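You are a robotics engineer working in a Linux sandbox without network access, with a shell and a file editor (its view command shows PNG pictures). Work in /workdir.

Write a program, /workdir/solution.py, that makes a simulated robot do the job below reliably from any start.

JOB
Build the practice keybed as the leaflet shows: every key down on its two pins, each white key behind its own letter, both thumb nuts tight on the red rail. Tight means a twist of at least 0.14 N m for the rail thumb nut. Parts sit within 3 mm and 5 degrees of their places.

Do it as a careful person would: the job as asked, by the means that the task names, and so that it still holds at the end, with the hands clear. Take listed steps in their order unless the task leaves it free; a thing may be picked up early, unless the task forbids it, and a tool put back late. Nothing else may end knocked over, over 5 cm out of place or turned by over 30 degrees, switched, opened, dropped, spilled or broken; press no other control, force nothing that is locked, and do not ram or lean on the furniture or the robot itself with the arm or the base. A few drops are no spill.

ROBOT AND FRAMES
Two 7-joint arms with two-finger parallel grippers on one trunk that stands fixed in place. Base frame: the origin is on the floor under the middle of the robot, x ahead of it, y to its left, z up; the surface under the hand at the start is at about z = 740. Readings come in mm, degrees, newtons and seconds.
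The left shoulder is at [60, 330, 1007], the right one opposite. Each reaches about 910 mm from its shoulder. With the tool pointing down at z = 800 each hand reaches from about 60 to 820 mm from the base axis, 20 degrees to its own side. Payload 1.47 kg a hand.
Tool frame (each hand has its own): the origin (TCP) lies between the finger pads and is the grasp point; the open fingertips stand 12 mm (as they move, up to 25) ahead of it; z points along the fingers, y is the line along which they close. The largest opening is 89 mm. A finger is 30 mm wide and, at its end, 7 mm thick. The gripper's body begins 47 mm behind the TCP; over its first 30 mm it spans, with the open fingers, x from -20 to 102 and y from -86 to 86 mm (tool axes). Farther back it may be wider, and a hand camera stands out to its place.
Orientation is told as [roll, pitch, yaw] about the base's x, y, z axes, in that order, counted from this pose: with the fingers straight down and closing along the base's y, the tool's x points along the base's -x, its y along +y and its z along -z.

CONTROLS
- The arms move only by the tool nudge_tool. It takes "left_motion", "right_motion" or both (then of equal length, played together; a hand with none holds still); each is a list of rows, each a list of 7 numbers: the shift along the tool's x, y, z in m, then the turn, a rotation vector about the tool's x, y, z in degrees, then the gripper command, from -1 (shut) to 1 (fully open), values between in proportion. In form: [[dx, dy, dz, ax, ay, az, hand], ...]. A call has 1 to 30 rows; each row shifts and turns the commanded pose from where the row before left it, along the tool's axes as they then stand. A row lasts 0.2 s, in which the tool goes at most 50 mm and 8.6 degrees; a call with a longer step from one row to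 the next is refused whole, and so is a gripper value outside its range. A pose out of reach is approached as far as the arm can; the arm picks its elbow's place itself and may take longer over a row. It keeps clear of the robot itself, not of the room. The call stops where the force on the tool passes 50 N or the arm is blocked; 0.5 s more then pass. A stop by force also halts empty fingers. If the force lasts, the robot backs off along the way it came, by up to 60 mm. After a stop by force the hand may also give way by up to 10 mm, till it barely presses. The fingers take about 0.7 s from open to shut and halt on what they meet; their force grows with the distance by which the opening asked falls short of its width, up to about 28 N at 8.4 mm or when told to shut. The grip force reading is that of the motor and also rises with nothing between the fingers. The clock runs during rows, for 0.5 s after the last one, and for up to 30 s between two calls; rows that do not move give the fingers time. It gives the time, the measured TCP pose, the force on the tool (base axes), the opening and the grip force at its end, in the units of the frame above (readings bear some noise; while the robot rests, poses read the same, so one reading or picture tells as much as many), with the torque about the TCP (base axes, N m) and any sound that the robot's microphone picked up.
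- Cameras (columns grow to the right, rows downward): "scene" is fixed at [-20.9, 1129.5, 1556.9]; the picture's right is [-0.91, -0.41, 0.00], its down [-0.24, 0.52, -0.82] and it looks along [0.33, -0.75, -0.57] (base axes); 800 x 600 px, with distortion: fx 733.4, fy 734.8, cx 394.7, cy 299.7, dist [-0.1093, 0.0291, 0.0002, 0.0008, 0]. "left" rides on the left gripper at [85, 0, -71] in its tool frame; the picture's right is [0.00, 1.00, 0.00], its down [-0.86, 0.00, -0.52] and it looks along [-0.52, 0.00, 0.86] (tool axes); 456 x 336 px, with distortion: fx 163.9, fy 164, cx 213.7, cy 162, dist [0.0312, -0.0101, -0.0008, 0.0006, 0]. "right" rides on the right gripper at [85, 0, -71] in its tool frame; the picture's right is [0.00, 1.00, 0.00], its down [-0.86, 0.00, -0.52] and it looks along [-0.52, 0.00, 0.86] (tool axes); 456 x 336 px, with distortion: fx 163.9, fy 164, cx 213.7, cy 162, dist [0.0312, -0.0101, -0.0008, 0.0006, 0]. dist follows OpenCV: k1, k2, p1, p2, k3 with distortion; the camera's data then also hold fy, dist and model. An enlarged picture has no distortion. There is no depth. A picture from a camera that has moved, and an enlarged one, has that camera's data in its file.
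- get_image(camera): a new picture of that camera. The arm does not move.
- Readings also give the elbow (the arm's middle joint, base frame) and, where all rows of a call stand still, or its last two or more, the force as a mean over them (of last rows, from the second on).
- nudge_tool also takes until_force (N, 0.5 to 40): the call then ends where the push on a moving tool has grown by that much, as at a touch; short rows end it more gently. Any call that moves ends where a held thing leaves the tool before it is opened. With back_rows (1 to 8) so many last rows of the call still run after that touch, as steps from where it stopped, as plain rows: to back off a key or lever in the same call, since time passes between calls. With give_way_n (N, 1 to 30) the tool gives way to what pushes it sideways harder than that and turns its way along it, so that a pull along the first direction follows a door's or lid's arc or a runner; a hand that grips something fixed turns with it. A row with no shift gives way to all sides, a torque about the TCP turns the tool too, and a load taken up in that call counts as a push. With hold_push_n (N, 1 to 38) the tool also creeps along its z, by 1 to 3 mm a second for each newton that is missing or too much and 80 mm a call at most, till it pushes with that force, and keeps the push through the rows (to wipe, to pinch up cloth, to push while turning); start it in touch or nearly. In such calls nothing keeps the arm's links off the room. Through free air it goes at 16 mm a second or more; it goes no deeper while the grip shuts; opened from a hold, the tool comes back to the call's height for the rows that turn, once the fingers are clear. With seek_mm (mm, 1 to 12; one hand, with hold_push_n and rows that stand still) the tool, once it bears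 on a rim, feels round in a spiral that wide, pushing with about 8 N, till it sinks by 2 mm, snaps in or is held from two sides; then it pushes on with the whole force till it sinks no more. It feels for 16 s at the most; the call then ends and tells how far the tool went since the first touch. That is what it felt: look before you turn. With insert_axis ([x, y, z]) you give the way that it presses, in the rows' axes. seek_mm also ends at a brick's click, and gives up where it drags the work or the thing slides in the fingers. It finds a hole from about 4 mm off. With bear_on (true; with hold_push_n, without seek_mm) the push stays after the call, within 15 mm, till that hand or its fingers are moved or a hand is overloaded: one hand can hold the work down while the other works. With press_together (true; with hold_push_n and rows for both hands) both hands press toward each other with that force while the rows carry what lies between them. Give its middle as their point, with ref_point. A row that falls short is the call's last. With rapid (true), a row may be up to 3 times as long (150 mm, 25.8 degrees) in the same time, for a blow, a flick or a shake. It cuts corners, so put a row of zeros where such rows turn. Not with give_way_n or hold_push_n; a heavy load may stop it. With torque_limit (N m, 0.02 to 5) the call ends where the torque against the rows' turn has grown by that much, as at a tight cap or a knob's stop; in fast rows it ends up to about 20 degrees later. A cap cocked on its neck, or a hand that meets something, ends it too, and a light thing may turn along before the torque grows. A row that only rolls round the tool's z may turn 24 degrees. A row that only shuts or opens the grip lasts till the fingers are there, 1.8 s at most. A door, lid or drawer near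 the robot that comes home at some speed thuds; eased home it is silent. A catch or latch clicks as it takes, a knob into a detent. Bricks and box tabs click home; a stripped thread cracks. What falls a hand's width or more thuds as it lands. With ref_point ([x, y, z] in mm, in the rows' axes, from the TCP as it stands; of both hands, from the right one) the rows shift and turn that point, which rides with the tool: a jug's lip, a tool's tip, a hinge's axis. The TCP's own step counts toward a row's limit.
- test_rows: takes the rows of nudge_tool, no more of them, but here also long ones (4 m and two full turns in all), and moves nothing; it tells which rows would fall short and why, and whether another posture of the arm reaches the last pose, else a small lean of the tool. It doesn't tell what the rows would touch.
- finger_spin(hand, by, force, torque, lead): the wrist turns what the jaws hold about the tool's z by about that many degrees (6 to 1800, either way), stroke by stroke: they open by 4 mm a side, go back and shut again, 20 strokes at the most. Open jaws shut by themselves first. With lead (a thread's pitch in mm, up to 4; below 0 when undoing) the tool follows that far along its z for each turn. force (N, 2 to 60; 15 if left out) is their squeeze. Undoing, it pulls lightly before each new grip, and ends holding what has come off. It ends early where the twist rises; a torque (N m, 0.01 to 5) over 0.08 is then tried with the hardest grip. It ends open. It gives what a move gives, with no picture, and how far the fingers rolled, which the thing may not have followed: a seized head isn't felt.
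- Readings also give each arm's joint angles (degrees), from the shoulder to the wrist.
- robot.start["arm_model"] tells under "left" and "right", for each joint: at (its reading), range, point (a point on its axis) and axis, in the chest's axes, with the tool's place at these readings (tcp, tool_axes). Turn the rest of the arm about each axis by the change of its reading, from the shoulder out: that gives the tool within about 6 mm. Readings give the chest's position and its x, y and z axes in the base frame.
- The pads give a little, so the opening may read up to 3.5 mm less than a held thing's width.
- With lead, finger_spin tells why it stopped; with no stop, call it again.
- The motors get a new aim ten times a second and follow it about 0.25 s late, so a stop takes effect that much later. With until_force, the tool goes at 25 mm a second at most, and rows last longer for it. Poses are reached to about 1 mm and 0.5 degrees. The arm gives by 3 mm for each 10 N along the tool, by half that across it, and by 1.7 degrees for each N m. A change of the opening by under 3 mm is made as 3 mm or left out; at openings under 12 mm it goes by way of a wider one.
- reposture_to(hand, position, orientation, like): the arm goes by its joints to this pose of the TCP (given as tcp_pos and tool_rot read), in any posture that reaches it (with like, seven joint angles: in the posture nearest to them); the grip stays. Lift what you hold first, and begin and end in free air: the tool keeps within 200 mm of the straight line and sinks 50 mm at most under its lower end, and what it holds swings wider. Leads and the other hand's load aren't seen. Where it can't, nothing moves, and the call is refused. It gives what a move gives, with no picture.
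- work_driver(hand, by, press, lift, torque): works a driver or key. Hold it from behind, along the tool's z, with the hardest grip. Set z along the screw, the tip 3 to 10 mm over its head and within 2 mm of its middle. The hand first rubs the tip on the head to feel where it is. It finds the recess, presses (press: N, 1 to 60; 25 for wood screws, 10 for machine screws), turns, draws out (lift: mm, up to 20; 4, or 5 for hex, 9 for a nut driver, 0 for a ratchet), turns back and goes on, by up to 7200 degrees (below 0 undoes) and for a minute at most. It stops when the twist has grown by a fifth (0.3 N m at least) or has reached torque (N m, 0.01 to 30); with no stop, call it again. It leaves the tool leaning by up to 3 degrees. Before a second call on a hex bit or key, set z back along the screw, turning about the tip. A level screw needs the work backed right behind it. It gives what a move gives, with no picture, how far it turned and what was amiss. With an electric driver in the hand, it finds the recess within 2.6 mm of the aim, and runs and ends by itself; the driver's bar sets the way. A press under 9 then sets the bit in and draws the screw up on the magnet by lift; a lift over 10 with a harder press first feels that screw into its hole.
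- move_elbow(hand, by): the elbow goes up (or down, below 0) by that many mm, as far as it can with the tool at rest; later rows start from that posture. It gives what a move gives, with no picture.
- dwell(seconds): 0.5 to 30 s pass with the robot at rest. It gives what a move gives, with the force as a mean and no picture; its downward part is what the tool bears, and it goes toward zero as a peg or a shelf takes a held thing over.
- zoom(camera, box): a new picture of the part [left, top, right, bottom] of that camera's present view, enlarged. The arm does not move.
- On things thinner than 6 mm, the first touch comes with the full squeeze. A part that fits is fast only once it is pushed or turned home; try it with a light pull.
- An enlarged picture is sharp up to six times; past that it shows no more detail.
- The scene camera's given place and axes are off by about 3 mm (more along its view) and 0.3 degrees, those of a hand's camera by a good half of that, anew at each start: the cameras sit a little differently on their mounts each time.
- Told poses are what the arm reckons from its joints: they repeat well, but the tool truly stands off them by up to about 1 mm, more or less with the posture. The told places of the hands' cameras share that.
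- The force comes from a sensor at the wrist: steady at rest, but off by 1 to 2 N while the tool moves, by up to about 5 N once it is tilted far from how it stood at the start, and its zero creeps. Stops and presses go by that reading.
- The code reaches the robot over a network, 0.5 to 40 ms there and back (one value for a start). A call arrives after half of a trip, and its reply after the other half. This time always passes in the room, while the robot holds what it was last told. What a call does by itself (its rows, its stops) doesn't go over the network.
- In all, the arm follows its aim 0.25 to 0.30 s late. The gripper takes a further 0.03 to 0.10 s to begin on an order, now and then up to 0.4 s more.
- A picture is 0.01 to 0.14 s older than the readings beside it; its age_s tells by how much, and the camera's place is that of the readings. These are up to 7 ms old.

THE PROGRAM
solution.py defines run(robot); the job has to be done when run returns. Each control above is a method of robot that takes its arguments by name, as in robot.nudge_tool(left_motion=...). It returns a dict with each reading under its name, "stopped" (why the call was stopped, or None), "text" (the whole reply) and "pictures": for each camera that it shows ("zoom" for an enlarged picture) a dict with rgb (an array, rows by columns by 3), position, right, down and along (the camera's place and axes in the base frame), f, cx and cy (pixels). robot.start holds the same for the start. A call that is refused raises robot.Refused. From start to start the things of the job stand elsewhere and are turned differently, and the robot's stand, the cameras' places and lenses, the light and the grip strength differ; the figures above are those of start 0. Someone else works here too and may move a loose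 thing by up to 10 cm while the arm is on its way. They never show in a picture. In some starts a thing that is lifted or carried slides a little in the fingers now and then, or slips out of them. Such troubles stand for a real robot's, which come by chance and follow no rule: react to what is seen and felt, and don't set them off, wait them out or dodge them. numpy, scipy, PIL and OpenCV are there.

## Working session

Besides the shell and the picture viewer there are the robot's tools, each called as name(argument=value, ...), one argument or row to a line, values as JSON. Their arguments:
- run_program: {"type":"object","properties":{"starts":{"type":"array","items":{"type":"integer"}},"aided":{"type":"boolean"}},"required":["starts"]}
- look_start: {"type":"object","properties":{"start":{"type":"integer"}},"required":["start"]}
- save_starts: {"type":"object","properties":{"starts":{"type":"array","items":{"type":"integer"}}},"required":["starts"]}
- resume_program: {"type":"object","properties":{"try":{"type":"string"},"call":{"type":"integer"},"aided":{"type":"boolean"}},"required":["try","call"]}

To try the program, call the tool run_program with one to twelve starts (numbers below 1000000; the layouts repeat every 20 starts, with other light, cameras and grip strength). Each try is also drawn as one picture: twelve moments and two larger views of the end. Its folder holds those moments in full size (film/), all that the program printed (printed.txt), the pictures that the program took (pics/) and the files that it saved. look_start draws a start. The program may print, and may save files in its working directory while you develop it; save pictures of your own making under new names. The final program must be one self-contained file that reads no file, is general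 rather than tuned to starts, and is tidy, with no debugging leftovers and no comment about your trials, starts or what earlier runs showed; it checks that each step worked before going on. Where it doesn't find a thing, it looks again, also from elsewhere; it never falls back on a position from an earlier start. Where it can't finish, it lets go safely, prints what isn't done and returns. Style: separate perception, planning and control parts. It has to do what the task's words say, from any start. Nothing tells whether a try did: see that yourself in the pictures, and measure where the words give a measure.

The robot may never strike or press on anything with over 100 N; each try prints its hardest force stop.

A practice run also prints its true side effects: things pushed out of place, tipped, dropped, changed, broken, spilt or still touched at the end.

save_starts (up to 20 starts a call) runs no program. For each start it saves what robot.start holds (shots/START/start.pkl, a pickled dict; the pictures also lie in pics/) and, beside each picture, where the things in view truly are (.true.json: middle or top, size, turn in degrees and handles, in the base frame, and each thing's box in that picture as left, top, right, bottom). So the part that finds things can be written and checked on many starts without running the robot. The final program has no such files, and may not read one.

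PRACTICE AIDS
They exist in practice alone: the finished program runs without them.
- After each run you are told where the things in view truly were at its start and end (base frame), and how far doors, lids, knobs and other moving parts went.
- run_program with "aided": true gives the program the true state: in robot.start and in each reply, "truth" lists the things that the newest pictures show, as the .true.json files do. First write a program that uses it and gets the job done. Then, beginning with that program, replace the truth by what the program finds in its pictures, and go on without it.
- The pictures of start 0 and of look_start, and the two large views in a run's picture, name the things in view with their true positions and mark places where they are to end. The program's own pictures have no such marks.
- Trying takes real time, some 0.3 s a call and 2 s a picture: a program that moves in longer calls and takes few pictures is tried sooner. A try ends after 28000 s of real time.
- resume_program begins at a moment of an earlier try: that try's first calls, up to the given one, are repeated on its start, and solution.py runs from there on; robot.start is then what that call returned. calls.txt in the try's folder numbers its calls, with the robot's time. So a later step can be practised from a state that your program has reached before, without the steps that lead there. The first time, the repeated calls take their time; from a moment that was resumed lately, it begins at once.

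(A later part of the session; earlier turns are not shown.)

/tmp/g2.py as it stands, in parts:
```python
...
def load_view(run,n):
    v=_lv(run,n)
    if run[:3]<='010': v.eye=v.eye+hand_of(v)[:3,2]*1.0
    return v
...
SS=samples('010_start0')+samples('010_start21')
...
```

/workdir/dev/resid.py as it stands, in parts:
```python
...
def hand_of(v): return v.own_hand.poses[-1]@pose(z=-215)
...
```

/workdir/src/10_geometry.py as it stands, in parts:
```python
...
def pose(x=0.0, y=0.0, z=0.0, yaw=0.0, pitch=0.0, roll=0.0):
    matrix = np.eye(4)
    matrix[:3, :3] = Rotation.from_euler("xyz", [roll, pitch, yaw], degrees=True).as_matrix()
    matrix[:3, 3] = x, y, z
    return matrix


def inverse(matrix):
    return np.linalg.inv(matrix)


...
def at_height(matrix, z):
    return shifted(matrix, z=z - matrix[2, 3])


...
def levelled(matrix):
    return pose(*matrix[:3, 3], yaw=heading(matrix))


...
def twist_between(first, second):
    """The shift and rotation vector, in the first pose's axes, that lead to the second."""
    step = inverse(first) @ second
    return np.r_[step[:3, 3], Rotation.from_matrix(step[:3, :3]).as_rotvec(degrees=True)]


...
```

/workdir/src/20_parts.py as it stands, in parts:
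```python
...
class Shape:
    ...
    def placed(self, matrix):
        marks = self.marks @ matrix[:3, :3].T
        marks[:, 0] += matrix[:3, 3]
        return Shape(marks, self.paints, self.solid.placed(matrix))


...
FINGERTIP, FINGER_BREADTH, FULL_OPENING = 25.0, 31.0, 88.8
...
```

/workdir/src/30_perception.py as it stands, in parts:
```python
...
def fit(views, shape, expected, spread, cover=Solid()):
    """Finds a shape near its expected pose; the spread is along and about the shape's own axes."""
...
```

```bash
cd /workdir && ls runs; ls runs/010_start0 runs/010_start21; ls /tmp/*.py; cat /tmp/t1.py; tail -80 runs/010_start0/log.txt | cut -c1-230
```

```text
002_start0
003_start0
004_start0
005_start0
006_start0
006_start105
006_start126
006_start147
006_start168
006_start189
006_start21
006_start210
006_start231
006_start42
006_start63
006_start84
007_start0
008_start0
008_start168
008_start189
008_start21
008_start210
008_start231
008_start42
008_start84
009_start0
010_start0
010_start21
runs/010_start0:
calls.txt
film
film.png
log.txt
pics
printed.txt
solution.py
v

runs/010_start21:
calls.txt
film
film.png
log.txt
pics
printed.txt
solution.py
v
/tmp/a.py
/tmp/ba.py
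/tmp/ba2.py
/tmp/ba3.py
/tmp/ba4.py
/tmp/c.py
/tmp/f1.py
/tmp/f2.py
/tmp/f3.py
/tmp/g.py
/tmp/g1.py
/tmp/g2.py
/tmp/t1.py
/tmp/t2.py
/tmp/t3.py
/tmp/t4.py
/tmp/v.py
exec(open('/workdir/dev/lib.py').read())
RECOGNISED=0.5
for f in sorted(glob.glob('runs/006_*/data.pkl')):
    d=pickle.load(open(f,'rb')); T=d['truth']; fr=pose(*T[0]['centre'][:2],752,yaw=T[0]['yaw']+90); out=[]; t=time.time(); seen=set()
    for k in('survey_l','survey_r'):
        v=old_view(d[k])
        for it in detect(v,KINDS,[752],FRAME.solid.placed(fr)):
            c=carry(it.place,[0,0,it.kind.grip[2]/2]); n=it.kind.name
            m=[(np.linalg.norm(c-x['centre']),i) for i,x in enumerate(T) if x['name'].replace(' piano','').replace('sharp key','sharp')==n.lower()]
            if m:
                e,i=min(m); seen.add(i) if e<12 else 0
                if e>5 or it.trust<.78: out.append('%s %.2f e%.0f t%.0f/%d'%(n,it.trust,e,tilt(it.place),T[i]['tilt']))
            elif it.trust<.9: out.append('%s %.2f %s'%(n,it.trust,(inverse(fr)@it.place)[:2,3].round()))
    print(f[9:-9],round(time.time()-t,1),'MISS',[x['name'] for i,x in enumerate(T) if i and i not in seen],out)
 856.0  v159 frame True (415.9 74.3 751.4 | -0.4 0.1 -0.8) q0.86 s0.91
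 858.0  v160 held 0.58 (451.0 76.7 804.9 | -0.4 1.2 -0.9) diff (-0.7 -0.1 0.1 | 0.0 1.5 -0.0)
 858.0  v160 frame True (415.9 74.3 751.4 | -0.4 0.1 -0.8) q0.85 s0.90
 860.5  v161 held 0.61 (451.5 76.8 804.6 | -0.6 1.1 -0.6) diff (-0.3 0.2 -0.1 | -0.0 1.2 -0.0)
 860.5  v161 frame True (416.0 74.3 751.3 | -0.4 0.1 -0.8) q0.85 s0.87
 862.8  v162 held 0.63 (451.2 77.0 804.8 | -0.6 1.1 -0.7) diff (-0.7 0.2 0.1 | 0.0 0.9 -0.1)
 862.8  v162 frame True (416.0 74.5 751.3 | -0.4 0.1 -0.8) q0.84 s0.86
 866.1  probe left 29.8 (436.1 77.7 847.0 | -0.7 -10.3 -0.5) [-0.3, 0.2, 0.8] #795
 867.3  v163 held 0.67 (451.6 76.8 805.1 | -0.4 1.1 -0.9) diff (-0.2 -0.2 0.5 | 0.0 1.6 0.0)
 867.3  v163 frame True (416.2 74.4 751.6 | -0.4 0.1 -0.8) q0.82 s0.85
 869.6  v164 held 0.65 (451.5 77.0 805.3 | -0.7 0.7 -0.9) diff (-0.4 -0.0 0.0 | 0.1 0.1 0.0)
 869.6  v164 frame True (416.3 74.4 751.3 | -0.4 0.1 -0.8) q0.81 s0.85
 871.7  v165 held 0.60 (451.7 76.8 805.9 | -0.3 0.1 -0.9) diff (0.0 0.1 0.2 | 0.0 0.2 -0.0)
 871.7  v165 frame True (416.3 74.4 751.6 | -0.4 0.1 -0.8) q0.80 s0.84
 874.0  v166 held 0.70 (451.8 76.8 805.2 | -0.3 1.0 -0.9) diff (-0.6 0.0 -0.2 | 0.0 1.2 -0.0)
 874.0  v166 frame True (416.2 74.5 751.6 | -0.4 0.1 -0.8) q0.79 s0.83
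 876.4  v167 held 0.71 (451.8 76.8 804.9 | -0.8 0.9 -0.6) diff (-0.7 0.0 -0.5 | -0.0 1.2 0.1)
 876.4  v167 frame True (416.3 74.3 751.3 | -0.4 0.1 -0.8) q0.80 s0.82
 878.6  v168 held 0.70 (451.7 76.9 804.7 | -0.4 1.0 -0.6) diff (-0.3 0.2 -0.1 | 0.0 0.9 -0.1)
 878.6  v168 frame True (416.3 74.6 751.3 | -0.4 0.0 -0.8) q0.78 s0.81
 882.4  probe left 24.3 (434.4 77.6 840.0 | -1.0 -15.9 -0.5) [0.4, -0.2, -0.4] #815
 883.5  v169 held 0.74 (452.2 75.9 809.8 | -0.7 1.7 -1.2) diff (-0.1 -0.2 5.4 | 0.1 2.3 -0.1)
 883.5  v169 frame True (416.5 74.3 751.5 | -0.4 0.0 -0.8) q0.77 s0.80
 885.7  v170 held 0.72 (451.2 77.7 804.5 | 0.1 0.7 -0.7) diff (0.1 0.1 0.1 | 0.1 0.2 -0.1)
 885.7  v170 frame True (416.5 74.4 751.4 | -0.4 0.1 -0.9) q0.74 s0.79
 887.9  v171 held 0.71 (451.6 77.0 804.3 | -0.6 1.0 -1.4) diff (-0.3 0.2 0.1 | -0.0 0.9 -0.1)
 887.9  v171 frame True (416.4 74.4 751.5 | -0.4 0.1 -0.8) q0.73 s0.79
 890.1  v172 held 0.74 (451.4 77.1 804.7 | -0.2 0.7 -0.8) diff (-0.5 -0.2 -0.0 | 0.0 0.6 -0.0)
 890.1  v172 frame True (416.6 74.3 751.6 | -0.4 0.0 -0.9) q0.73 s0.78
 892.2  v173 held 0.73 (451.4 76.9 804.5 | -0.4 0.9 -0.9) diff (-0.3 -0.1 0.0 | 0.0 1.0 -0.0)
 892.2  v173 frame True (416.5 74.2 751.6 | -0.4 0.0 -0.9) q0.71 s0.78
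 894.5  v174 held 0.68 (452.3 76.9 804.1 | -0.7 0.2 -0.8) diff (0.7 -0.1 -0.2 | -0.0 0.4 0.0)
 894.5  v174 frame True (416.5 74.2 751.7 | -0.4 0.0 -0.9) q0.72 s0.77
 897.7  probe left 29.8 (432.1 78.1 838.0 | -1.0 -20.8 0.0) [-0.2, -0.2, 1.3] #835
 898.9 MISHAP the F sharp does not go over its pins #836
 905.3  probe left 3.4 (463.8 248.6 785.2 | -1.0 -20.5 1.5) [0.5, -0.2, 0.9] #839
 907.9 == F sharp  (call 841, real 2198)
 907.9  pick left direct (471.3 248.1 796.8 | -0.3 -0.2 0.7) open 29
 911.0  v175 item True 0.90 (483.3 248.3 750.4 | 0.1 -0.1 1.3) from (483.5 248.1 751.2 | -0.3 -0.2 0.7)
 914.3  probe left 0.0 (471.1 247.8 796.2 | 0.1 0.1 1.3) [0.2, 0.3, -0.1] #846
 915.7  grasp 12.4 of 11.1 [0.1, 0.3, -0.1] #847
 919.7  v176 held 0.66 (451.2 78.2 834.8 | -0.5 -0.4 -1.0) diff (0.2 0.1 -0.6 | -0.1 -0.2 -0.1)
 919.7  v176 frame True (415.9 74.3 751.0 | -0.3 0.1 -0.8) q0.91 s0.98
 922.9  v177 held 0.61 (451.5 77.4 803.0 | -0.4 0.7 -0.7) diff (1.1 -0.2 -0.2 | -0.0 0.5 0.1)
 922.9  v177 frame True (415.9 74.3 751.2 | -0.4 0.1 -0.8) q0.87 s0.93
 925.1  v178 held 0.60 (451.0 77.0 803.0 | -0.2 0.1 -0.6) diff (0.0 -0.0 0.0 | -0.0 -0.2 0.0)
 925.1  v178 frame True (415.8 74.2 751.4 | -0.4 0.1 -0.8) q0.88 s0.93
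 928.2  probe left 29.9 (437.5 77.9 849.5 | -0.4 -0.1 -0.8) [-0.1, 0.3, 0.0] #860
 929.4  v179 held 0.59 (450.4 78.1 802.9 | -0.5 0.2 -0.8) diff (-0.0 -0.1 -0.2 | 0.0 0.1 0.1)
 929.4  v179 frame True (415.9 74.4 751.1 | -0.4 0.1 -0.8) q0.89 s0.93
 932.5  probe left 29.9 (437.2 78.2 849.4 | -0.4 -0.1 -0.8) [0.1, 0.2, -0.3] #865
 933.7  v180 held 0.63 (447.5 78.5 805.5 | -0.5 1.7 -0.6) diff (-2.8 0.2 2.7 | 0.0 1.5 0.2)
 933.7  v180 frame True (415.8 74.4 751.1 | -0.4 0.1 -0.8) q0.89 s0.93
 936.0  v181 held 0.63 (449.5 76.6 806.0 | -0.0 0.6 -0.8) diff (-0.1 0.0 0.1 | 0.1 0.1 -0.2)
 936.0  v181 frame True (415.6 74.4 751.1 | -0.4 0.1 -0.8) q0.89 s0.93
 938.1  v182 held 0.58 (450.7 76.7 804.8 | -0.6 1.5 -1.1) diff (0.0 -0.3 -0.4 | 0.0 1.6 -0.0)
 938.1  v182 frame True (415.9 74.2 751.2 | -0.4 0.1 -0.8) q0.88 s0.92
 940.3  v183 held 0.59 (451.3 76.8 804.5 | -0.5 1.3 -0.8) diff (-0.5 0.1 -0.1 | 0.0 1.3 -0.1)
 940.3  v183 frame True (416.0 74.4 751.1 | -0.4 0.1 -0.8) q0.84 s0.91
 942.3  v184 held 0.58 (451.3 77.0 804.6 | -0.4 1.3 -1.1) diff (-1.1 -0.2 0.0 | 0.0 1.9 -0.1)
 942.3  v184 frame True (415.9 74.2 751.3 | -0.4 0.1 -0.8) q0.86 s0.90
 944.6  v185 held 0.59 (451.7 76.8 804.4 | -0.4 1.1 -0.6) diff (-0.2 -0.2 -0.1 | -0.0 1.0 0.0)
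 944.6  v185 frame True (415.8 74.1 751.4 | -0.4 0.1 -0.8) q0.84 s0.88
 947.8  probe left 30.0 (438.0 77.4 847.3 | -0.6 -7.3 -0.4) [-0.1, 0.4, 1.5] #885
 948.9  v186 held 0.60 (451.0 77.7 804.9 | -0.4 1.2 -0.7) diff (-0.7 0.2 0.4 | 0.0 0.9 -0.0)
 948.9  v186 frame True (415.9 74.3 751.4 | -0.4 0.1 -0.7) q0.84 s0.88
 951.1  v187 held 0.58 (451.2 76.9 805.7 | -0.4 0.4 -0.7) diff (-0.1 -0.0 0.1 | 0.1 0.1 -0.0)
 951.1  v187 frame True (416.2 74.1 751.4 | -0.4 0.1 -0.8) q0.84 s0.86
 953.2  v188 held 0.59 (451.2 76.9 805.7 | -0.5 0.3 -0.8) diff (-0.1 0.3 0.1 | 0.0 -0.0 -0.0)
 953.2  v188 frame True (416.1 74.5 751.3 | -0.4 0.1 -0.8) q0.83 s0.86
 955.5  v189 held 0.62 (451.7 76.7 804.9 | -0.6 1.0 -0.8) diff (-0.3 -0.1 -0.2 | 0.0 1.2 0.0)
 955.5  v189 frame True (416.1 74.3 751.5 | -0.4 0.1 -0.8) q0.83 s0.86
 957.5  v190 held 0.64 (451.8 76.5 804.7 | -0.4 1.1 -0.8) diff (-0.2 -0.2 -0.1 | 0.0 1.0 0.0)
 957.5  v190 frame True (416.2 74.1 751.4 | -0.4 0.1 -0.8) q0.82 s0.85
 959.6  v191 held 0.63 (452.0 76.6 804.4 | -0.5 0.9 -0.8) diff (-0.4 0.2 -0.5 | -0.0 1.3 -0.0)
 959.6  v191 frame True (416.3 74.2 751.2 | -0.4 0.1 -0.8) q0.82 s0.84
 962.8  probe left 29.7 (436.2 77.7 845.6 | -0.8 -12.4 -0.5) [0.5, -0.1, -0.3] #905
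 964.0 MISHAP the F sharp does not go over its pins #906
 964.0 MISHAP the F sharp could not be fitted #906
 967.8 end, real 2423 {'nudge_tool': (504, 1713), 'zoom': (365, 517), 'test_rows': (38, 25)}
```

View /workdir/start0/pics/000_scene.png

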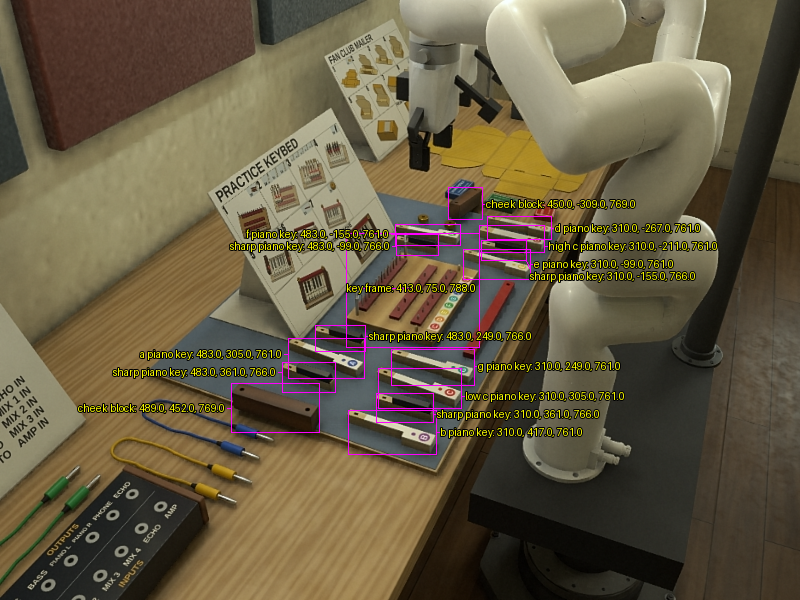

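```bash
cd /workdir && cat dev/resid.py /tmp/g2.py; head -60 runs/010_start0/log.txt | cut -c1-200; cat runs/010_start0/printed.txt | tail -30
```

```text
exec(open('/workdir/dev/lib.py').read())
import re
def samples(run):
    """(kind, what, view no, pose, step) from a log"""
    out=[]; step=None; fr=None; built=[]; first=False
    for l in open('/workdir/runs/%s/log.txt'%run):
        m=re.search(r'== (.*?)  \(',l)
        if m: step=[s for s in STEPS if s.name==m[1]][0]
        m=re.search(r'v(\d+) frame True (\(.*?\))',l)
        if m: fr=P(m[2])
        m=re.search(r'v(\d+) item True \S+ (\(.*?\))',l)
        if m: item=P(m[2]); out.append(dict(run=run,what='item',n=int(m[1]),place=item,step=step,frame=fr)); first=True
        m=re.search(r'probe left \S+ (\(.*?\))',l)
        if m:
            if first is True: tcp=P(m[1]); first=1
            else: first=False
        m=re.search(r'v(\d+) held \S+ (\(.*?\))',l)
        if m: out.append(dict(run=run,what='held',n=int(m[1]),place=P(m[2]),step=step,frame=fr,item=item,tcp=tcp,fresh=bool(first)))
        m=re.search(r'v(\d+) seated',l)
        if m: out.append(dict(run=run,what='seated',n=int(m[1]),place=fr@step.seat,step=step,frame=fr))
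    return out
def hand_of(v): return v.own_hand.poses[-1]@pose(z=-215)
def marks_of(view,shape,place,cover=Solid()):
    o=Outline(view,shape,place,cover,2); off,ev=o.borders()
    pix=view.project(o.points); mm=np.linalg.norm(o.points-view.eye,axis=1)/view.focal
    return o,off,ev,mm
exec(open('/workdir/dev/resid.py').read())
old=Outline._linearise
def lin(self,local,place,pixel,inward): self.local=local; self.points=carry(place,local); self.pixel=pixel; self.inward=inward; old(self,local,place,pixel,inward)
Outline._linearise=lin
_lv=load_view
def load_view(run,n):
    v=_lv(run,n)
    if run[:3]<='010': v.eye=v.eye+hand_of(v)[:3,2]*1.0
    return v
from collections import defaultdict
def edges(v,shape,place,R,cover=Solid()):
        o,off,ev,mm=marks_of(v,shape,place,cover)
        m=shape.marks; idx=[np.argmin(np.linalg.norm(m[:,0]-p,axis=1)+(shape.paints!=q)) for p,q in zip(o.local,o.paints)]
        E=defaultdict(list)
        for i,a,e,k in zip(idx,off,ev,mm):
            p,al,n,ac=m[i]; key=tuple('*' if abs(al[j])>.3 else round(p[j],0 if j!=1 else 1) for j in range(3)); nm=PAINT_NAMES[shape.paints[i]]
            if 3.9<np.linalg.norm(ac)<4.1 and nm!='hole' or 6.8<np.linalg.norm(ac)<7 and nm!='hole': nm='disc'; key=(-72 if p[0]<-62 and p[2]<17.5 else -56 if p[0]<-45 else -39,'near' if ac[0]>.7*np.linalg.norm(ac) else 'far' if ac[0]<-.7*np.linalg.norm(ac) else 'side')
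            elif len(shape.marks)>250 and key[1]!='*': key=(key[0],'Y',key[2])
            if e>.25: E[(nm,*map(str,key))].append((a,k))
        for k,a in E.items(): R[k].append(np.median(a,axis=0))
def show(R):
    for k,a in sorted(R.items()):
        a=np.array(a)
        if len(a)>3: print('  ',*k,len(a),'px %.2f +- %.2f  (%.2f mm)'%(np.median(a[:,0]),a[:,0].std(),np.median(a[:,0]*a[:,1])))
def known(s,v):
    kind=s['step'].kind
    if s['what']=='item':
        if abs(s['place'][2,3]-752)<2.5: return at_height(levelled(s['place']),752)
    elif s['what']=='held':
        if s['fresh'] and abs(s['item'][2,3]-752)<2.5 and not (s['run']=='010_start0' and kind is SHARP):
            return hand_of(v)@inverse(s['tcp'])@at_height(levelled(s['item']),752)
def report(sel,SS):
  for what in('item','held'):
    R=defaultdict(list); D=[]
    for s in SS:
        kind=s['step'].kind
        if not sel(kind) or s['what']!=what: continue
        v=load_view(s['run'],s['n']); pl=known(s,v)
        if pl is None: continue
        f=fit([v],kind.shape,pl,(1.5,1.5,.02,.02,.02,1)); edges(v,kind.shape,f.place,R)
        g=fit([v],kind.shape,f.place,(3,.7,3,.4,3,.4)); D.append([*twist_between(f.place,g.place),f.quality,g.quality])
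    print(what,'free-known',np.mean(D,0),np.std(D,0)); show(R)
SS=samples('010_start0')+samples('010_start21')
if __name__=='__main__':
    report(lambda k:k is SHARP,SS); report(lambda k:'key' in k.name,SS)
    R=defaultdict(list); Z=[]
    for run,ns in(('010_start0',(4,8,9)),('010_start21',(4,9,10)),('009_start0',(4,8,9))):
        for n in ns:
            v=load_view(run,n); fr=[s for s in samples(run) if s['what']=='held'][0]['frame']
            f=fit([v],FRAME,at_height(levelled(fr),752),(2,2,.02,.02,.02,1)); edges(v,FRAME,f.place,R); g=fit([v],FRAME,f.place,(2,2,2,.2,.2,.7)); print(S(g.place),round(g.quality,2))
    show(R)
   0.8 calib left True [0.48 0.87 0.79]
   1.9 calib right True [0.1  1.94 1.79]
   5.4  v3 frame True (414.1 73.7 752.3 | -0.1 -0.1 0.2) q0.85 s1.00
   8.4  v4 frame True (413.6 73.7 752.3 | -0.2 0.0 0.2) q0.89 s1.00
   8.4  v4 parts False  missing ['low C key', 'D key', 'B key', 'high C key', 'sharp', 'cheek block', 'thumb nut']
  15.4  v5 parts False thumb nut 0.54 (480.3 563.1 752.4 | -0.0 -0.0 9.0) missing ['D key', 'high C key', 'sharp', 'cheek block']
  24.0  v6 parts False  missing []
  24.0 leaflet (212.4 -0.3 129.9 | -0.3 26.3 -0.6) q0.96 s0.35
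  24.0 == low C key  (call 26, real 59)
  32.4  pick left direct (321.7 307.3 786.1 | -0.0 0.0 -3.9) open 31
  35.0  v7 item True 0.99 (311.4 304.1 751.1 | -0.0 0.3 -3.8) from (311.4 303.3 751.1 | -0.0 0.0 -3.9)
  38.4  probe left 0.0 (322.1 308.0 785.6 | -0.1 0.1 -4.0) [0.2, 0.0, -0.1] #32
  39.6  grasp 12.9 of 12.9 [0.2, 0.2, -0.2] #33
  43.8  v8 held 0.91 (424.1 155.6 833.2 | -0.1 -2.3 0.1) diff (-0.0 -0.1 -0.6 | 0.0 -2.1 0.1)
  43.8  v8 frame True (414.1 74.0 752.6 | -0.1 0.0 0.1) q0.96 s0.61
  46.6  v9 held 0.94 (424.2 156.5 805.0 | -0.0 0.3 0.1) diff (0.3 -0.2 0.3 | 0.0 -0.1 -0.0)
  46.6  v9 frame True (414.2 74.1 752.6 | -0.1 0.1 0.2) q0.90 s0.54
  51.6  probe left 0.0 (435.9 161.4 810.3 | -0.3 2.2 -0.0) [0.4, 0.3, 2.3] #43
  55.3  v10 frame True (414.0 73.8 752.5 | -0.1 0.1 0.2) q0.92 s0.59
  55.3  v10 seated 1.00 (0.1 -0.1 0.0 | 0.0 0.3 -0.1) d0.4
  55.3 == D key  (call 48, real 110)
  59.1  pick right direct (321.0 -266.4 786.2 | -0.0 0.1 1.0) open 31
  62.0  v11 item True 0.89 (311.2 -267.1 751.0 | -0.0 0.3 1.0) from (310.9 -266.6 751.3 | -0.0 0.1 1.0)
  65.3  probe left 0.0 (322.3 -267.3 785.6 | 0.0 0.7 1.2) [-0.1, 0.0, 0.2] #54
  66.5  grasp 12.9 of 12.9 [-0.3, -0.2, 0.1] #55
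  72.4  v12 held 0.84 (424.5 131.9 834.6 | -0.2 -0.7 0.1) diff (-0.4 -0.3 0.4 | 0.0 -0.5 -0.0)
  72.4  v12 frame True (413.8 75.0 752.1 | 0.1 0.1 -0.1) q0.95 s0.78
  75.3  v13 held 0.84 (424.4 133.1 804.4 | 0.0 -0.0 0.1) diff (0.1 0.2 0.1 | -0.0 -0.1 0.1)
  75.3  v13 frame True (413.8 75.1 752.2 | 0.1 0.1 -0.1) q0.92 s0.72
  80.5  probe left 0.0 (434.9 133.7 809.6 | 0.4 0.7 -0.3) [0.5, -0.1, 0.8] #65
  84.5  v14 frame True (413.8 75.3 752.2 | -0.1 0.0 0.0) q0.95 s0.75
  84.5  v14 seated 0.96 (-0.6 -0.2 0.2 | 0.0 0.3 -0.2) d0.9
  84.5 == E key  (call 70, real 169)
  84.5  pick right direct (321.3 -105.6 786.7 | -0.4 0.1 -2.9) open 31
  88.3  v15 item True 0.99 (311.1 -99.3 751.2 | -0.4 0.3 -3.0) from (311.5 -100.7 751.7 | -0.4 0.1 -2.9)
  91.5  probe left 0.0 (320.7 -104.5 786.7 | -0.6 0.4 -2.8) [-0.1, -0.1, 0.3] #75
  92.4  grasp 13.1 of 12.9 [-0.3, -0.3, 0.4] #76
  96.8  v16 held 0.87 (424.6 111.7 834.1 | 0.2 0.3 -0.1) diff (0.7 -0.1 -0.6 | 0.0 -0.1 -0.1)
  96.8  v16 frame True (413.6 75.5 751.9 | -0.0 0.2 0.0) q0.97 s0.89
  99.8  v17 held 0.91 (424.0 110.7 803.5 | 0.2 0.2 0.5) diff (-0.1 -0.2 -0.2 | 0.0 0.0 0.0)
  99.8  v17 frame True (413.7 75.4 752.0 | 0.1 0.3 0.0) q0.91 s0.84
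 105.0  probe left 0.0 (433.9 105.8 810.7 | 0.2 0.4 0.0) [0.3, -0.3, 1.5] #86
 109.0  v18 frame True (413.7 75.4 752.0 | -0.0 0.2 0.0) q0.94 s0.88
 109.0  v18 seated 0.98 (-0.1 0.0 -0.0 | -0.0 0.0 -0.0) d0.1
 109.0 == F key  (call 91, real 213)
 109.0  pick right direct (493.4 -149.0 787.9 | 0.0 0.3 4.0) open 30
 113.0  v19 item True 1.01 (484.2 -154.7 751.3 | 0.0 0.4 4.0) from (483.6 -154.7 751.4 | 0.0 0.3 4.0)
 116.2  probe left 0.0 (494.3 -149.4 787.6 | -0.2 0.5 4.2) [0.0, -0.2, 0.1] #96
 117.4  grasp 12.4 of 12.2 [0.0, 0.0, 0.1] #97
 121.8  v20 held 0.86 (423.8 87.8 834.6 | 0.3 0.5 0.1) diff (-0.0 -0.2 -0.6 | 0.0 0.2 0.0)
 121.8  v20 frame True (413.8 75.3 751.7 | -0.1 0.2 0.0) q0.96 s0.94
 124.9  v21 held 0.90 (424.7 87.5 804.1 | -0.1 0.2 -0.4) diff (-0.1 0.2 0.3 | -0.0 0.0 -0.0)
 124.9  v21 frame True (413.9 75.5 752.1 | -0.0 0.3 0.0) q0.90 s0.88
 129.4  probe left 0.0 (434.6 92.0 819.2 | 0.0 0.0 0.1) [-0.9, -1.2, 2.9] #107
 133.1  v22 frame True (413.6 75.4 752.1 | -0.0 0.2 0.0) q0.93 s0.93
 133.1  v22 seated 0.94 (0.6 0.1 -0.1 | -0.0 0.0 0.2) d0.7
 133.1 == G key  (call 112, real 259)
 133.1  pick right direct (320.3 249.1 785.7 | 0.3 0.0 0.2) open 30
 136.4  v23 item True 1.00 (311.1 249.3 750.9 | 0.3 0.2 0.1) from (310.3 247.6 750.7 | 0.3 0.0 0.2)
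 139.7  probe left 0.0 (320.5 250.8 785.5 | 0.4 -0.1 0.0) [-0.2, -0.2, 0.0] #117
C sharp: the C sharp does not go over its pins
C sharp: the C sharp does not go over its pins
C sharp: the C sharp does not go over its pins
C sharp: the C sharp does not go over its pins
C sharp: the C sharp does not go over its pins
F sharp: the F sharp does not go over its pins
F sharp: the F sharp is not down on its seat
F sharp: the part slipped out of the fingers
F sharp: the F sharp does not go over its pins
F sharp: the F sharp does not go over its pins
F sharp: the F sharp does not go over its pins
F sharp: the F sharp does not go over its pins
F sharp: the F sharp does not go over its pins
Stopped: the F sharp could not be fitted
Not done: F sharp, G sharp, A sharp, left cheek block, right cheek block, rail
```

```bash
cd /workdir && cat > /tmp/h1.py <<'E'
src=open('/tmp/g2.py').read().split("if __name__")[0]; exec(src)
def hfit(v,kind,exp,spread):
    H=hand_of(v)@pose(z=-FINGERTIP+4); sh=kind.shape.placed(inverse(H)@exp)
    f=fit([v],sh,H,spread); return f.place@inverse(H)@exp,f.quality,twist_between(H,f.place)
for s in SS:
    if s['what']!='held' or not s['fresh']: continue
    v=load_view(s['run'],s['n']); kind=s['step'].kind
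    if abs(s['item'][2,3]-752)>2.5: continue
    exp=hand_of(v)@inverse(s['tcp'])@at_height(levelled(s['item']),752)
    a=hfit(v,kind,exp,(.8,.7,.5,.3,.15,.3)); b=hfit(v,kind,exp,(2,.7,4,.3,.15,.3)); c=hfit(v,kind,exp,(3,.7,4,.3,4,.3))
    print(s['run'][4:],s['n'],kind.name[:6].ljust(6),*['| %.2f x%5.1f z%5.1f p%5.1f'%(q,t[0],t[2],t[4]) for _,q,t in (a,b,c)])
E
python3 /tmp/h1.py
```

```text
start0 8 low C  | 0.61 x -0.4 z  0.5 p -0.1 | 0.59 x -0.4 z  0.5 p -0.0 | 0.93 x -0.1 z -0.7 p -2.1
start0 9 low C  | 0.58 x -0.1 z  0.8 p -0.1 | 0.63 x -0.5 z  1.2 p -0.0 | 0.95 x  0.2 z -0.3 p -2.1
start0 12 D key  | 0.85 x  0.4 z -0.0 p  0.1 | 0.84 x  0.4 z -0.0 p  0.1 | 0.85 x  0.4 z  0.1 p  0.2
start0 13 D key  | 0.86 x  0.4 z  0.1 p  0.0 | 0.86 x  0.4 z  0.1 p  0.1 | 0.87 x  0.4 z  0.2 p  0.1
start0 16 E key  | 0.88 x  0.5 z -0.1 p  0.1 | 0.88 x  0.5 z -0.1 p  0.1 | 0.89 x  0.4 z  0.0 p  0.2
start0 17 E key  | 0.92 x  0.4 z -0.3 p  0.1 | 0.92 x  0.4 z -0.3 p  0.1 | 0.92 x  0.4 z -0.2 p  0.2
start0 20 F key  | 0.88 x  0.4 z -0.8 p  0.2 | 0.88 x  0.4 z -0.9 p  0.1 | 0.88 x  0.3 z -0.6 p  0.7
start0 21 F key  | 0.92 x  0.2 z -0.5 p  0.2 | 0.92 x  0.2 z -0.5 p  0.2 | 0.92 x  0.2 z -0.3 p  0.8
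start0 24 G key  | 0.88 x -0.0 z  0.0 p  0.0 | 0.88 x -0.0 z  0.0 p  0.0 | 0.88 x -0.0 z  0.1 p  0.1
start0 25 G key  | 0.93 x  0.2 z  0.3 p  0.0 | 0.93 x  0.2 z  0.3 p  0.0 | 0.93 x  0.2 z  0.3 p  0.0
start0 26 G key  | 0.94 x -0.0 z  0.2 p -0.0 | 0.94 x -0.0 z  0.2 p  0.0 | 0.94 x -0.0 z  0.2 p  0.0
start0 29 A key  | 0.87 x  0.1 z -0.5 p  0.1 | 0.87 x  0.1 z -0.5 p  0.1 | 0.87 x  0.1 z -0.4 p  0.2
start0 30 A key  | 0.92 x -0.1 z -0.8 p  0.1 | 0.93 x -0.1 z -0.8 p  0.1 | 0.93 x -0.1 z -0.8 p  0.2
start0 33 B key  | 0.96 x  0.2 z -0.4 p  0.1 | 0.96 x  0.2 z -0.4 p  0.1 | 0.96 x  0.2 z -0.3 p  0.3
start0 34 B key  | 0.95 x  0.1 z -0.2 p  0.1 | 0.95 x  0.2 z -0.3 p  0.1 | 0.94 x  0.1 z -0.2 p  0.2
start0 37 high C | 0.96 x  0.3 z  1.1 p  0.0 | 0.95 x  0.3 z  1.2 p  0.1 | 0.94 x  0.2 z  1.3 p  0.2
start0 38 high C | 0.94 x  0.3 z  1.1 p  0.0 | 0.94 x  0.3 z  1.1 p  0.1 | 0.95 x  0.2 z  1.2 p  0.1
start0 41 sharp  | 0.66 x  0.7 z  0.5 p -0.0 | 0.66 x  0.6 z  0.7 p -0.0 | 0.66 x  0.7 z  0.5 p -0.2
start0 42 sharp  | 0.44 x -0.5 z -0.1 p  0.0 | 0.49 x  0.9 z -3.7 p  0.0 | 0.60 x  0.4 z -1.7 p  1.8
start0 43 sharp  | 0.46 x -0.4 z -0.1 p  0.0 | 0.55 x  1.0 z -3.5 p  0.0 | 0.62 x  0.6 z -1.8 p  1.8
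start0 50 sharp  | 0.67 x  0.7 z -0.3 p  0.0 | 0.66 x  0.9 z -0.6 p  0.0 | 0.67 x  0.9 z -0.3 p  0.3
start0 51 sharp  | 0.60 x  0.3 z -0.1 p  0.0 | 0.59 x  0.4 z -0.2 p  0.0 | 0.62 x  0.2 z  0.6 p  0.7
start0 58 sharp  | 0.69 x  0.6 z -0.2 p  0.0 | 0.69 x  0.7 z -0.4 p -0.0 | 0.68 x  0.7 z -0.5 p -0.0
start0 59 sharp  | 0.61 x  0.5 z -0.2 p  0.0 | 0.61 x  0.5 z -0.3 p -0.0 | 0.61 x  0.6 z -0.5 p -0.1
start0 60 sharp  | 0.63 x  0.5 z -0.3 p  0.0 | 0.63 x  0.6 z -0.5 p -0.0 | 0.63 x  0.7 z -0.7 p -0.2
start0 61 sharp  | 0.66 x  0.5 z -0.3 p  0.0 | 0.65 x  0.7 z -0.6 p -0.0 | 0.65 x  0.7 z -0.7 p -0.1
start0 66 sharp  | 0.34 x -0.9 z -0.3 p -0.0 | 0.56 x  0.5 z -5.9 p  0.0 | 0.67 x  0.4 z -4.4 p  3.0
start0 67 sharp  | 0.32 x -1.5 z -0.2 p  0.0 | 0.55 x  0.7 z -5.7 p  0.0 | 0.59 x  0.4 z -3.9 p  3.0
start0 74 sharp  | 0.66 x  0.3 z -0.3 p  0.0 | 0.67 x  0.4 z -0.5 p -0.0 | 0.67 x  0.5 z -0.5 p -0.1
start0 75 sharp  | 0.66 x  0.1 z -0.3 p  0.0 | 0.66 x  0.2 z -0.5 p  0.0 | 0.66 x  0.1 z -0.4 p  0.0
start0 76 sharp  | 0.64 x  0.2 z -0.4 p  0.0 | 0.64 x  0.3 z -0.7 p -0.0 | 0.64 x  0.4 z -0.7 p -0.1
start0 84 sharp  | 0.71 x  0.9 z -0.1 p -0.0 | 0.71 x  1.0 z -0.2 p -0.0 | 0.70 x  1.1 z -0.6 p -0.3
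start0 85 sharp  | 0.61 x  1.2 z  0.1 p -0.0 | 0.62 x  1.3 z -0.0 p -0.0 | 0.62 x  1.4 z -0.3 p -0.2
start0 88 sharp  | 0.64 x  0.3 z -0.0 p  0.0 | 0.65 x  0.4 z -0.1 p  0.0 | 0.64 x  0.4 z -0.0 p  0.0
start0 89 sharp  | 0.61 x  0.3 z -0.1 p  0.0 | 0.61 x  0.4 z -0.2 p  0.0 | 0.61 x  0.3 z -0.1 p  0.1
start0 90 sharp  | 0.58 x  0.2 z -0.3 p  0.0 | 0.58 x  0.4 z -0.5 p -0.0 | 0.58 x  0.4 z -0.6 p -0.1
start0 91 sharp  | 0.60 x  0.2 z -0.4 p  0.0 | 0.61 x  0.3 z -0.6 p  0.0 | 0.61 x  0.3 z -0.6 p  0.0
start0 95 sharp  | 0.59 x  0.7 z  0.6 p -0.0 | 0.63 x  0.2 z  1.7 p -0.0 | 0.65 x  0.5 z  0.8 p -0.9
start0 96 sharp  | 0.77 x  0.7 z  0.7 p -0.1 | 0.79 x  0.3 z  1.5 p -0.0 | 0.77 x  0.6 z  0.8 p -0.6
start0 102 sharp  | 0.72 x  0.6 z -0.1 p  0.0 | 0.73 x  0.7 z -0.3 p  0.0 | 0.73 x  0.7 z -0.3 p -0.0
start0 103 sharp  | 0.65 x  0.4 z -0.3 p  0.0 | 0.65 x  0.5 z -0.5 p -0.0 | 0.65 x  0.5 z -0.5 p -0.0
start0 104 sharp  | 0.64 x  0.3 z -0.1 p  0.0 | 0.64 x  0.4 z -0.2 p -0.0 | 0.63 x  0.3 z  0.1 p  0.2
start0 108 sharp  | 0.67 x -0.2 z -0.3 p  0.0 | 0.65 x -0.1 z -0.5 p -0.0 | 0.65 x -0.1 z -0.6 p -0.1
start0 109 sharp  | 0.57 x  0.1 z -0.2 p  0.0 | 0.57 x  0.2 z -0.3 p -0.0 | 0.55 x  0.2 z -0.4 p -0.1
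start0 118 sharp  | 0.69 x -0.2 z -0.6 p  0.1 | 0.69 x -0.1 z -0.8 p  0.0 | 0.69 x -0.2 z -0.7 p  0.1
start0 119 sharp  | 0.62 x -0.5 z -0.5 p  0.0 | 0.61 x -0.4 z -0.7 p -0.0 | 0.60 x -0.3 z -0.8 p -0.1
start0 120 sharp  | 0.61 x -0.0 z -0.3 p  0.0 | 0.60 x  0.1 z -0.4 p  0.0 | 0.61 x  0.0 z -0.3 p  0.1
start0 121 sharp  | 0.60 x -0.0 z -0.2 p  0.0 | 0.59 x  0.0 z -0.3 p  0.0 | 0.60 x -0.1 z -0.0 p  0.2
start0 126 sharp  | 0.70 x -0.1 z -0.4 p  0.0 | 0.70 x -0.0 z -0.6 p  0.0 | 0.70 x -0.0 z -0.6 p  0.0
start0 127 sharp  | 0.58 x  0.1 z -0.5 p  0.0 | 0.58 x  0.2 z -0.7 p  0.0 | 0.58 x  0.2 z -0.7 p  0.0
start0 128 sharp  | 0.61 x -0.3 z -0.4 p  0.0 | 0.62 x -0.2 z -0.6 p -0.0 | 0.62 x -0.2 z -0.6 p -0.1
start0 129 sharp  | 0.62 x -0.1 z -0.4 p  0.0 | 0.62 x -0.0 z -0.6 p -0.0 | 0.62 x  0.0 z -0.7 p -0.1
start0 130 sharp  | 0.59 x -0.2 z -0.9 p  0.1 | 0.56 x  0.1 z -1.5 p  0.0 | 0.58 x -0.1 z -0.8 p  0.6
start0 131 sharp  | 0.49 x -0.1 z -0.4 p  0.0 | 0.52 x  0.6 z -2.0 p  0.0 | 0.55 x  0.2 z -0.7 p  1.1
start0 151 sharp  | 0.71 x -0.3 z -0.6 p  0.1 | 0.71 x -0.1 z -1.0 p -0.0 | 0.71 x -0.1 z -1.1 p -0.1
start0 152 sharp  | 0.58 x  0.0 z -0.8 p  0.1 | 0.58 x  0.5 z -1.5 p  0.0 | 0.57 x  0.3 z -0.9 p  0.6
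start0 153 sharp  | 0.60 x -0.4 z -0.9 p  0.1 | 0.60 x  0.3 z -1.9 p  0.0 | 0.59 x  0.1 z -1.3 p  0.6
start0 154 sharp  | 0.57 x -0.6 z -0.6 p  0.0 | 0.60 x  0.3 z -1.9 p  0.0 | 0.58 x  0.1 z -1.1 p  1.0
start0 155 sharp  | 0.42 x -0.4 z -0.1 p  0.0 | 0.50 x  1.0 z -3.4 p  0.0 | 0.55 x  0.3 z -1.1 p  2.0
start0 156 sharp  | 0.40 x -0.5 z -0.1 p  0.0 | 0.48 x  1.0 z -3.9 p  0.0 | 0.56 x  0.2 z -0.8 p  2.7
start0 176 sharp  | 0.68 x -0.3 z -0.7 p  0.1 | 0.69 x -0.2 z -1.0 p -0.0 | 0.69 x -0.1 z -1.0 p -0.0
start0 177 sharp  | 0.60 x -0.1 z -0.6 p  0.1 | 0.60 x  0.1 z -0.9 p -0.0 | 0.60 x  0.1 z -1.0 p -0.1
start0 178 sharp  | 0.59 x -0.2 z -0.4 p  0.0 | 0.59 x -0.2 z -0.5 p -0.0 | 0.59 x -0.1 z -0.6 p -0.1
start21 10 low C  | 0.90 x  0.7 z -0.9 p  0.1 | 0.91 x  0.8 z -1.0 p  0.1 | 0.90 x  0.7 z -0.9 p  0.3
start21 11 low C  | 0.94 x  0.6 z -0.8 p  0.1 | 0.93 x  0.6 z -0.8 p  0.1 | 0.94 x  0.5 z -0.7 p  0.4
start21 14 D key  | 0.87 x  0.4 z -0.3 p  0.1 | 0.87 x  0.4 z -0.3 p  0.1 | 0.87 x  0.4 z -0.2 p  0.2
start21 15 D key  | 0.86 x  0.3 z -0.4 p  0.1 | 0.87 x  0.4 z -0.4 p  0.0 | 0.86 x  0.3 z -0.3 p  0.2
start21 16 D key  | 0.89 x  0.4 z -0.2 p  0.1 | 0.89 x  0.4 z -0.2 p  0.1 | 0.88 x  0.3 z -0.0 p  0.3
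start21 19 E key  | 0.91 x  0.0 z -0.1 p -0.0 | 0.91 x  0.0 z -0.2 p -0.0 | 0.91 x  0.0 z -0.2 p -0.0
start21 20 E key  | 0.92 x -0.0 z  0.0 p -0.0 | 0.92 x -0.0 z  0.0 p -0.0 | 0.92 x  0.0 z -0.0 p -0.1
start21 23 F key  | 0.91 x -0.6 z -0.6 p  0.0 | 0.91 x -0.5 z -0.6 p -0.0 | 0.91 x -0.5 z -0.6 p -0.0
start21 24 F key  | 0.94 x -0.5 z -0.5 p -0.0 | 0.94 x -0.5 z -0.6 p -0.0 | 0.94 x -0.4 z -0.6 p -0.1
start21 27 G key  | 0.88 x  1.0 z -0.2 p  0.1 | 0.88 x  1.0 z -0.2 p  0.1 | 0.88 x  0.9 z -0.2 p  0.3
start21 28 G key  | 0.89 x  1.0 z -0.3 p  0.1 | 0.90 x  1.0 z -0.3 p  0.1 | 0.89 x  0.9 z -0.2 p  0.2
start21 31 A key  | 0.86 x  0.5 z -0.7 p  0.1 | 0.86 x  0.5 z -0.8 p  0.1 | 0.85 x  0.5 z -0.7 p  0.2
start21 32 A key  | 0.89 x  0.4 z -0.7 p  0.1 | 0.89 x  0.4 z -0.8 p  0.1 | 0.89 x  0.4 z -0.6 p  0.3
start21 35 B key  | 0.92 x  0.4 z -0.3 p  0.1 | 0.92 x  0.5 z -0.3 p  0.1 | 0.92 x  0.4 z -0.2 p  0.3
start21 36 B key  | 0.92 x  0.2 z -0.4 p  0.1 | 0.92 x  0.2 z -0.5 p  0.1 | 0.93 x  0.2 z -0.4 p  0.2
start21 37 B key  | 0.94 x  0.1 z -0.5 p  0.1 | 0.94 x  0.2 z -0.5 p  0.1 | 0.94 x  0.1 z -0.5 p  0.2
start21 40 high C | 0.94 x  0.2 z -0.7 p  0.1 | 0.94 x  0.2 z -0.7 p  0.1 | 0.94 x  0.2 z -0.6 p  0.1
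start21 41 high C | 0.93 x  0.3 z -0.5 p  0.1 | 0.93 x  0.3 z -0.5 p  0.0 | 0.93 x  0.3 z -0.5 p  0.1
start21 45 sharp  | 0.76 x  0.9 z -0.1 p  0.1 | 0.75 x  1.2 z -0.7 p  0.0 | 0.77 x  1.1 z -0.5 p  0.2
start21 46 sharp  | 0.81 x  0.5 z  0.1 p  0.0 | 0.79 x  0.4 z  0.6 p  0.0 | 0.80 x  0.2 z  1.1 p  0.8
start21 47 sharp  | 0.78 x  0.5 z  0.3 p  0.0 | 0.78 x  0.5 z  0.4 p  0.0 | 0.79 x  0.3 z  0.7 p  0.8
start21 48 sharp  | 0.76 x  0.3 z  0.0 p  0.0 | 0.76 x  0.5 z -0.4 p  0.0 | 0.79 x  0.1 z  0.6 p  0.7
start21 53 sharp  | 0.75 x  1.1 z  0.0 p  0.0 | 0.74 x  1.3 z -0.3 p  0.0 | 0.76 x  1.1 z  0.2 p  0.3
start21 54 sharp  | 0.75 x  0.7 z  0.2 p  0.0 | 0.74 x  0.7 z  0.2 p  0.0 | 0.78 x  0.5 z  0.8 p  0.6
start21 57 sharp  | 0.68 x -0.4 z -0.6 p  0.1 | 0.67 x  0.1 z -1.1 p -0.0 | 0.68 x  0.0 z -0.9 p  0.1
start21 58 sharp  | 0.67 x -0.7 z -0.4 p  0.0 | 0.66 x -0.6 z -0.6 p -0.0 | 0.76 x -1.0 z  0.7 p  1.0
start21 68 sharp  | 0.75 x  1.1 z -0.2 p  0.0 | 0.74 x  1.5 z -0.7 p  0.0 | 0.75 x  1.4 z -0.5 p  0.2
start21 69 sharp  | 0.77 x  0.7 z  0.1 p -0.0 | 0.78 x  0.8 z  0.2 p  0.0 | 0.78 x  0.5 z  1.1 p  0.8
start21 78 sharp  | 0.70 x  0.2 z  0.2 p -0.0 | 0.70 x  0.2 z  0.2 p  0.0 | 0.69 x  0.1 z  0.4 p  0.1
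start21 79 sharp  | 0.59 x  0.4 z  0.1 p -0.0 | 0.59 x  0.4 z  0.2 p -0.0 | 0.59 x  0.5 z  0.0 p -0.1
start21 82 sharp  | 0.72 x -0.3 z -0.2 p -0.0 | 0.72 x -0.3 z -0.3 p -0.0 | 0.72 x -0.1 z -0.7 p -0.3
start21 83 sharp  | 0.58 x -0.1 z  0.0 p -0.0 | 0.58 x -0.1 z  0.1 p -0.0 | 0.60 x  0.1 z -0.7 p -0.6
start21 94 sharp  | 0.67 x  0.4 z -0.2 p  0.0 | 0.67 x  0.5 z -0.3 p -0.0 | 0.64 x  0.7 z -0.6 p -0.2
start21 95 sharp  | 0.62 x  0.2 z  0.3 p -0.0 | 0.62 x  0.2 z  0.4 p -0.0 | 0.62 x  0.2 z  0.5 p  0.1
start21 102 sharp  | 0.74 x  1.1 z  0.2 p -0.0 | 0.75 x  1.1 z  0.2 p -0.0 | 0.70 x  1.4 z -0.3 p -0.4
start21 103 sharp  | 0.62 x  0.8 z  0.2 p -0.0 | 0.62 x  0.8 z  0.3 p -0.0 | 0.62 x  1.0 z -0.3 p -0.4
start21 115 sharp  | 0.70 x  0.9 z -0.1 p  0.0 | 0.69 x  1.2 z -0.5 p -0.0 | 0.69 x  1.3 z -0.7 p -0.2
start21 116 sharp  | 0.58 x  0.8 z  0.0 p -0.0 | 0.58 x  0.8 z -0.1 p -0.0 | 0.55 x  1.0 z -0.5 p -0.5
start21 121 sharp  | 0.74 x  0.9 z -0.2 p  0.0 | 0.74 x  1.2 z -0.7 p  0.0 | 0.75 x  1.0 z -0.1 p  0.4
start21 122 sharp  | 0.59 x  0.8 z -0.0 p -0.0 | 0.59 x  0.9 z -0.1 p -0.0 | 0.57 x  1.1 z -0.6 p -0.4
start21 133 sharp  | 0.73 x  1.1 z -0.3 p  0.0 | 0.71 x  1.4 z -0.9 p -0.0 | 0.73 x  1.3 z -0.4 p  0.4
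start21 134 sharp  | 0.60 x  0.5 z -0.5 p  0.0 | 0.60 x  0.8 z -1.1 p -0.0 | 0.59 x  0.9 z -1.4 p -0.4
start21 135 sharp  | 0.65 x  0.6 z -0.4 p  0.0 | 0.63 x  0.9 z -0.9 p -0.0 | 0.61 x  1.0 z -1.3 p -0.4
start21 141 sharp  | 0.74 x  0.1 z -0.3 p  0.0 | 0.73 x  0.4 z -0.8 p -0.0 | 0.77 x  0.1 z  0.2 p  0.9
start21 142 sharp  | 0.60 x -0.0 z -0.5 p  0.0 | 0.61 x  0.2 z -1.0 p -0.0 | 0.59 x  0.3 z -1.3 p -0.3
start21 143 sharp  | 0.65 x -0.3 z -0.5 p  0.0 | 0.64 x -0.1 z -1.0 p -0.0 | 0.63 x -0.1 z -1.0 p -0.1
start21 144 sharp  | 0.64 x  0.1 z -0.4 p  0.0 | 0.63 x  0.3 z -0.7 p -0.0 | 0.60 x  0.4 z -1.0 p -0.3
start21 151 sharp  | 0.63 x  0.5 z -0.3 p  0.0 | 0.66 x  0.7 z -0.7 p -0.0 | 0.61 x  0.8 z -1.0 p -0.4
start21 152 sharp  | 0.58 x  0.7 z -0.1 p  0.0 | 0.58 x  0.9 z -0.3 p -0.0 | 0.58 x  0.9 z -0.5 p -0.2
start21 153 sharp  | 0.60 x  0.7 z -0.2 p  0.0 | 0.60 x  0.9 z -0.4 p -0.0 | 0.63 x  0.6 z  0.7 p  0.8
```

```bash
cd /workdir && sed -n '855,868p' runs/010_start0/calls.txt | cut -c1-420; grep -n "#" runs/010_start0/log.txt | grep -v "probe\|grasp\|MISHAP" | cut -c1-330 | head -30; grep "probe left" runs/010_start21/log.txt | awk '{print $4}' | tr '\n' ' '; echo;  grep "probe left" runs/010_start0/log.txt | awk '{print $4}' | tr '\n' ' '
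```

```text
855 923.0 s zoom
856 925.1 s nudge_tool
857 925.1 s zoom
858 925.2 s zoom
859 927.1 s nudge_tool
860 928.2 s nudge_tool
861 929.4 s nudge_tool
862 929.4 s zoom
863 929.5 s zoom
864 931.5 s nudge_tool
865 932.5 s nudge_tool
866 933.7 s nudge_tool
867 933.8 s zoom
868 933.8 s zoom
316: 644.3   #560 nudge_tool ['stopped in row 3 (left hand): the held thing left the tool; the commanded pose is now the measured one']
319: 644.3   #561 test_rows ['left hand would fall short: row 2, 3, 4, 5, 6 (row 2: joint 1 at its end (1 is at the shoulder); short by 34.0 mm and 0.0 degrees; another posture of the arm reaches the last pose)']
0.0 0.0 0.0 0.0 0.0 0.0 0.0 0.0 0.0 0.0 0.0 0.0 0.0 1.2 0.0 0.0 0.0 0.0 27.0 27.4 25.3 26.4 7.4 0.0 3.0 0.0 2.2 0.0 27.2 26.2 27.3 27.2 8.7 0.0 4.6 25.6 3.3 0.0 0.0 0.0 0.0 0.0 12.4 25.8 24.5 26.0 6.9 0.0 23.6 10.8 25.2 25.5 6.9 0.0 1.9 0.0 24.4 24.7 8.1 25.7 7.4 0.0 27.1 26.9 26.7 25.0 7.6 0.0 9.6 3.8 0.0 27.2 26.1 27.5 25.3 8.7 0.0 26.7 27.0 26.6 24.8 8.3 0.0 25.3 25.3 26.2 26.1 8.0 0.0 26.6 26.3 11.9 25.3 
0.0 0.0 0.0 0.0 0.0 0.0 0.0 0.0 0.0 0.0 0.0 1.0 0.0 1.4 0.0 2.3 0.0 12.3 24.8 25.9 25.6 9.6 9.1 8.1 0.0 9.8 25.4 10.8 26.3 6.9 0.0 25.5 24.9 4.9 26.4 6.1 0.0 4.1 25.6 26.1 25.8 5.7 0.0 5.4 24.2 24.9 12.3 6.5 0.0 3.2 0.0 4.1 3.8 0.0 25.2 25.2 5.2 25.8 10.5 9.9 8.4 0.0 3.6 0.0 0.0 30.2 30.1 29.9 30.2 1.9 0.0 30.0 30.0 29.9 28.9 2.3 0.0 29.6 29.8 23.6 30.0 4.2 0.0 29.9 29.8 24.3 29.8 3.4 0.0 29.9 29.9 30.0 29.7 
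```

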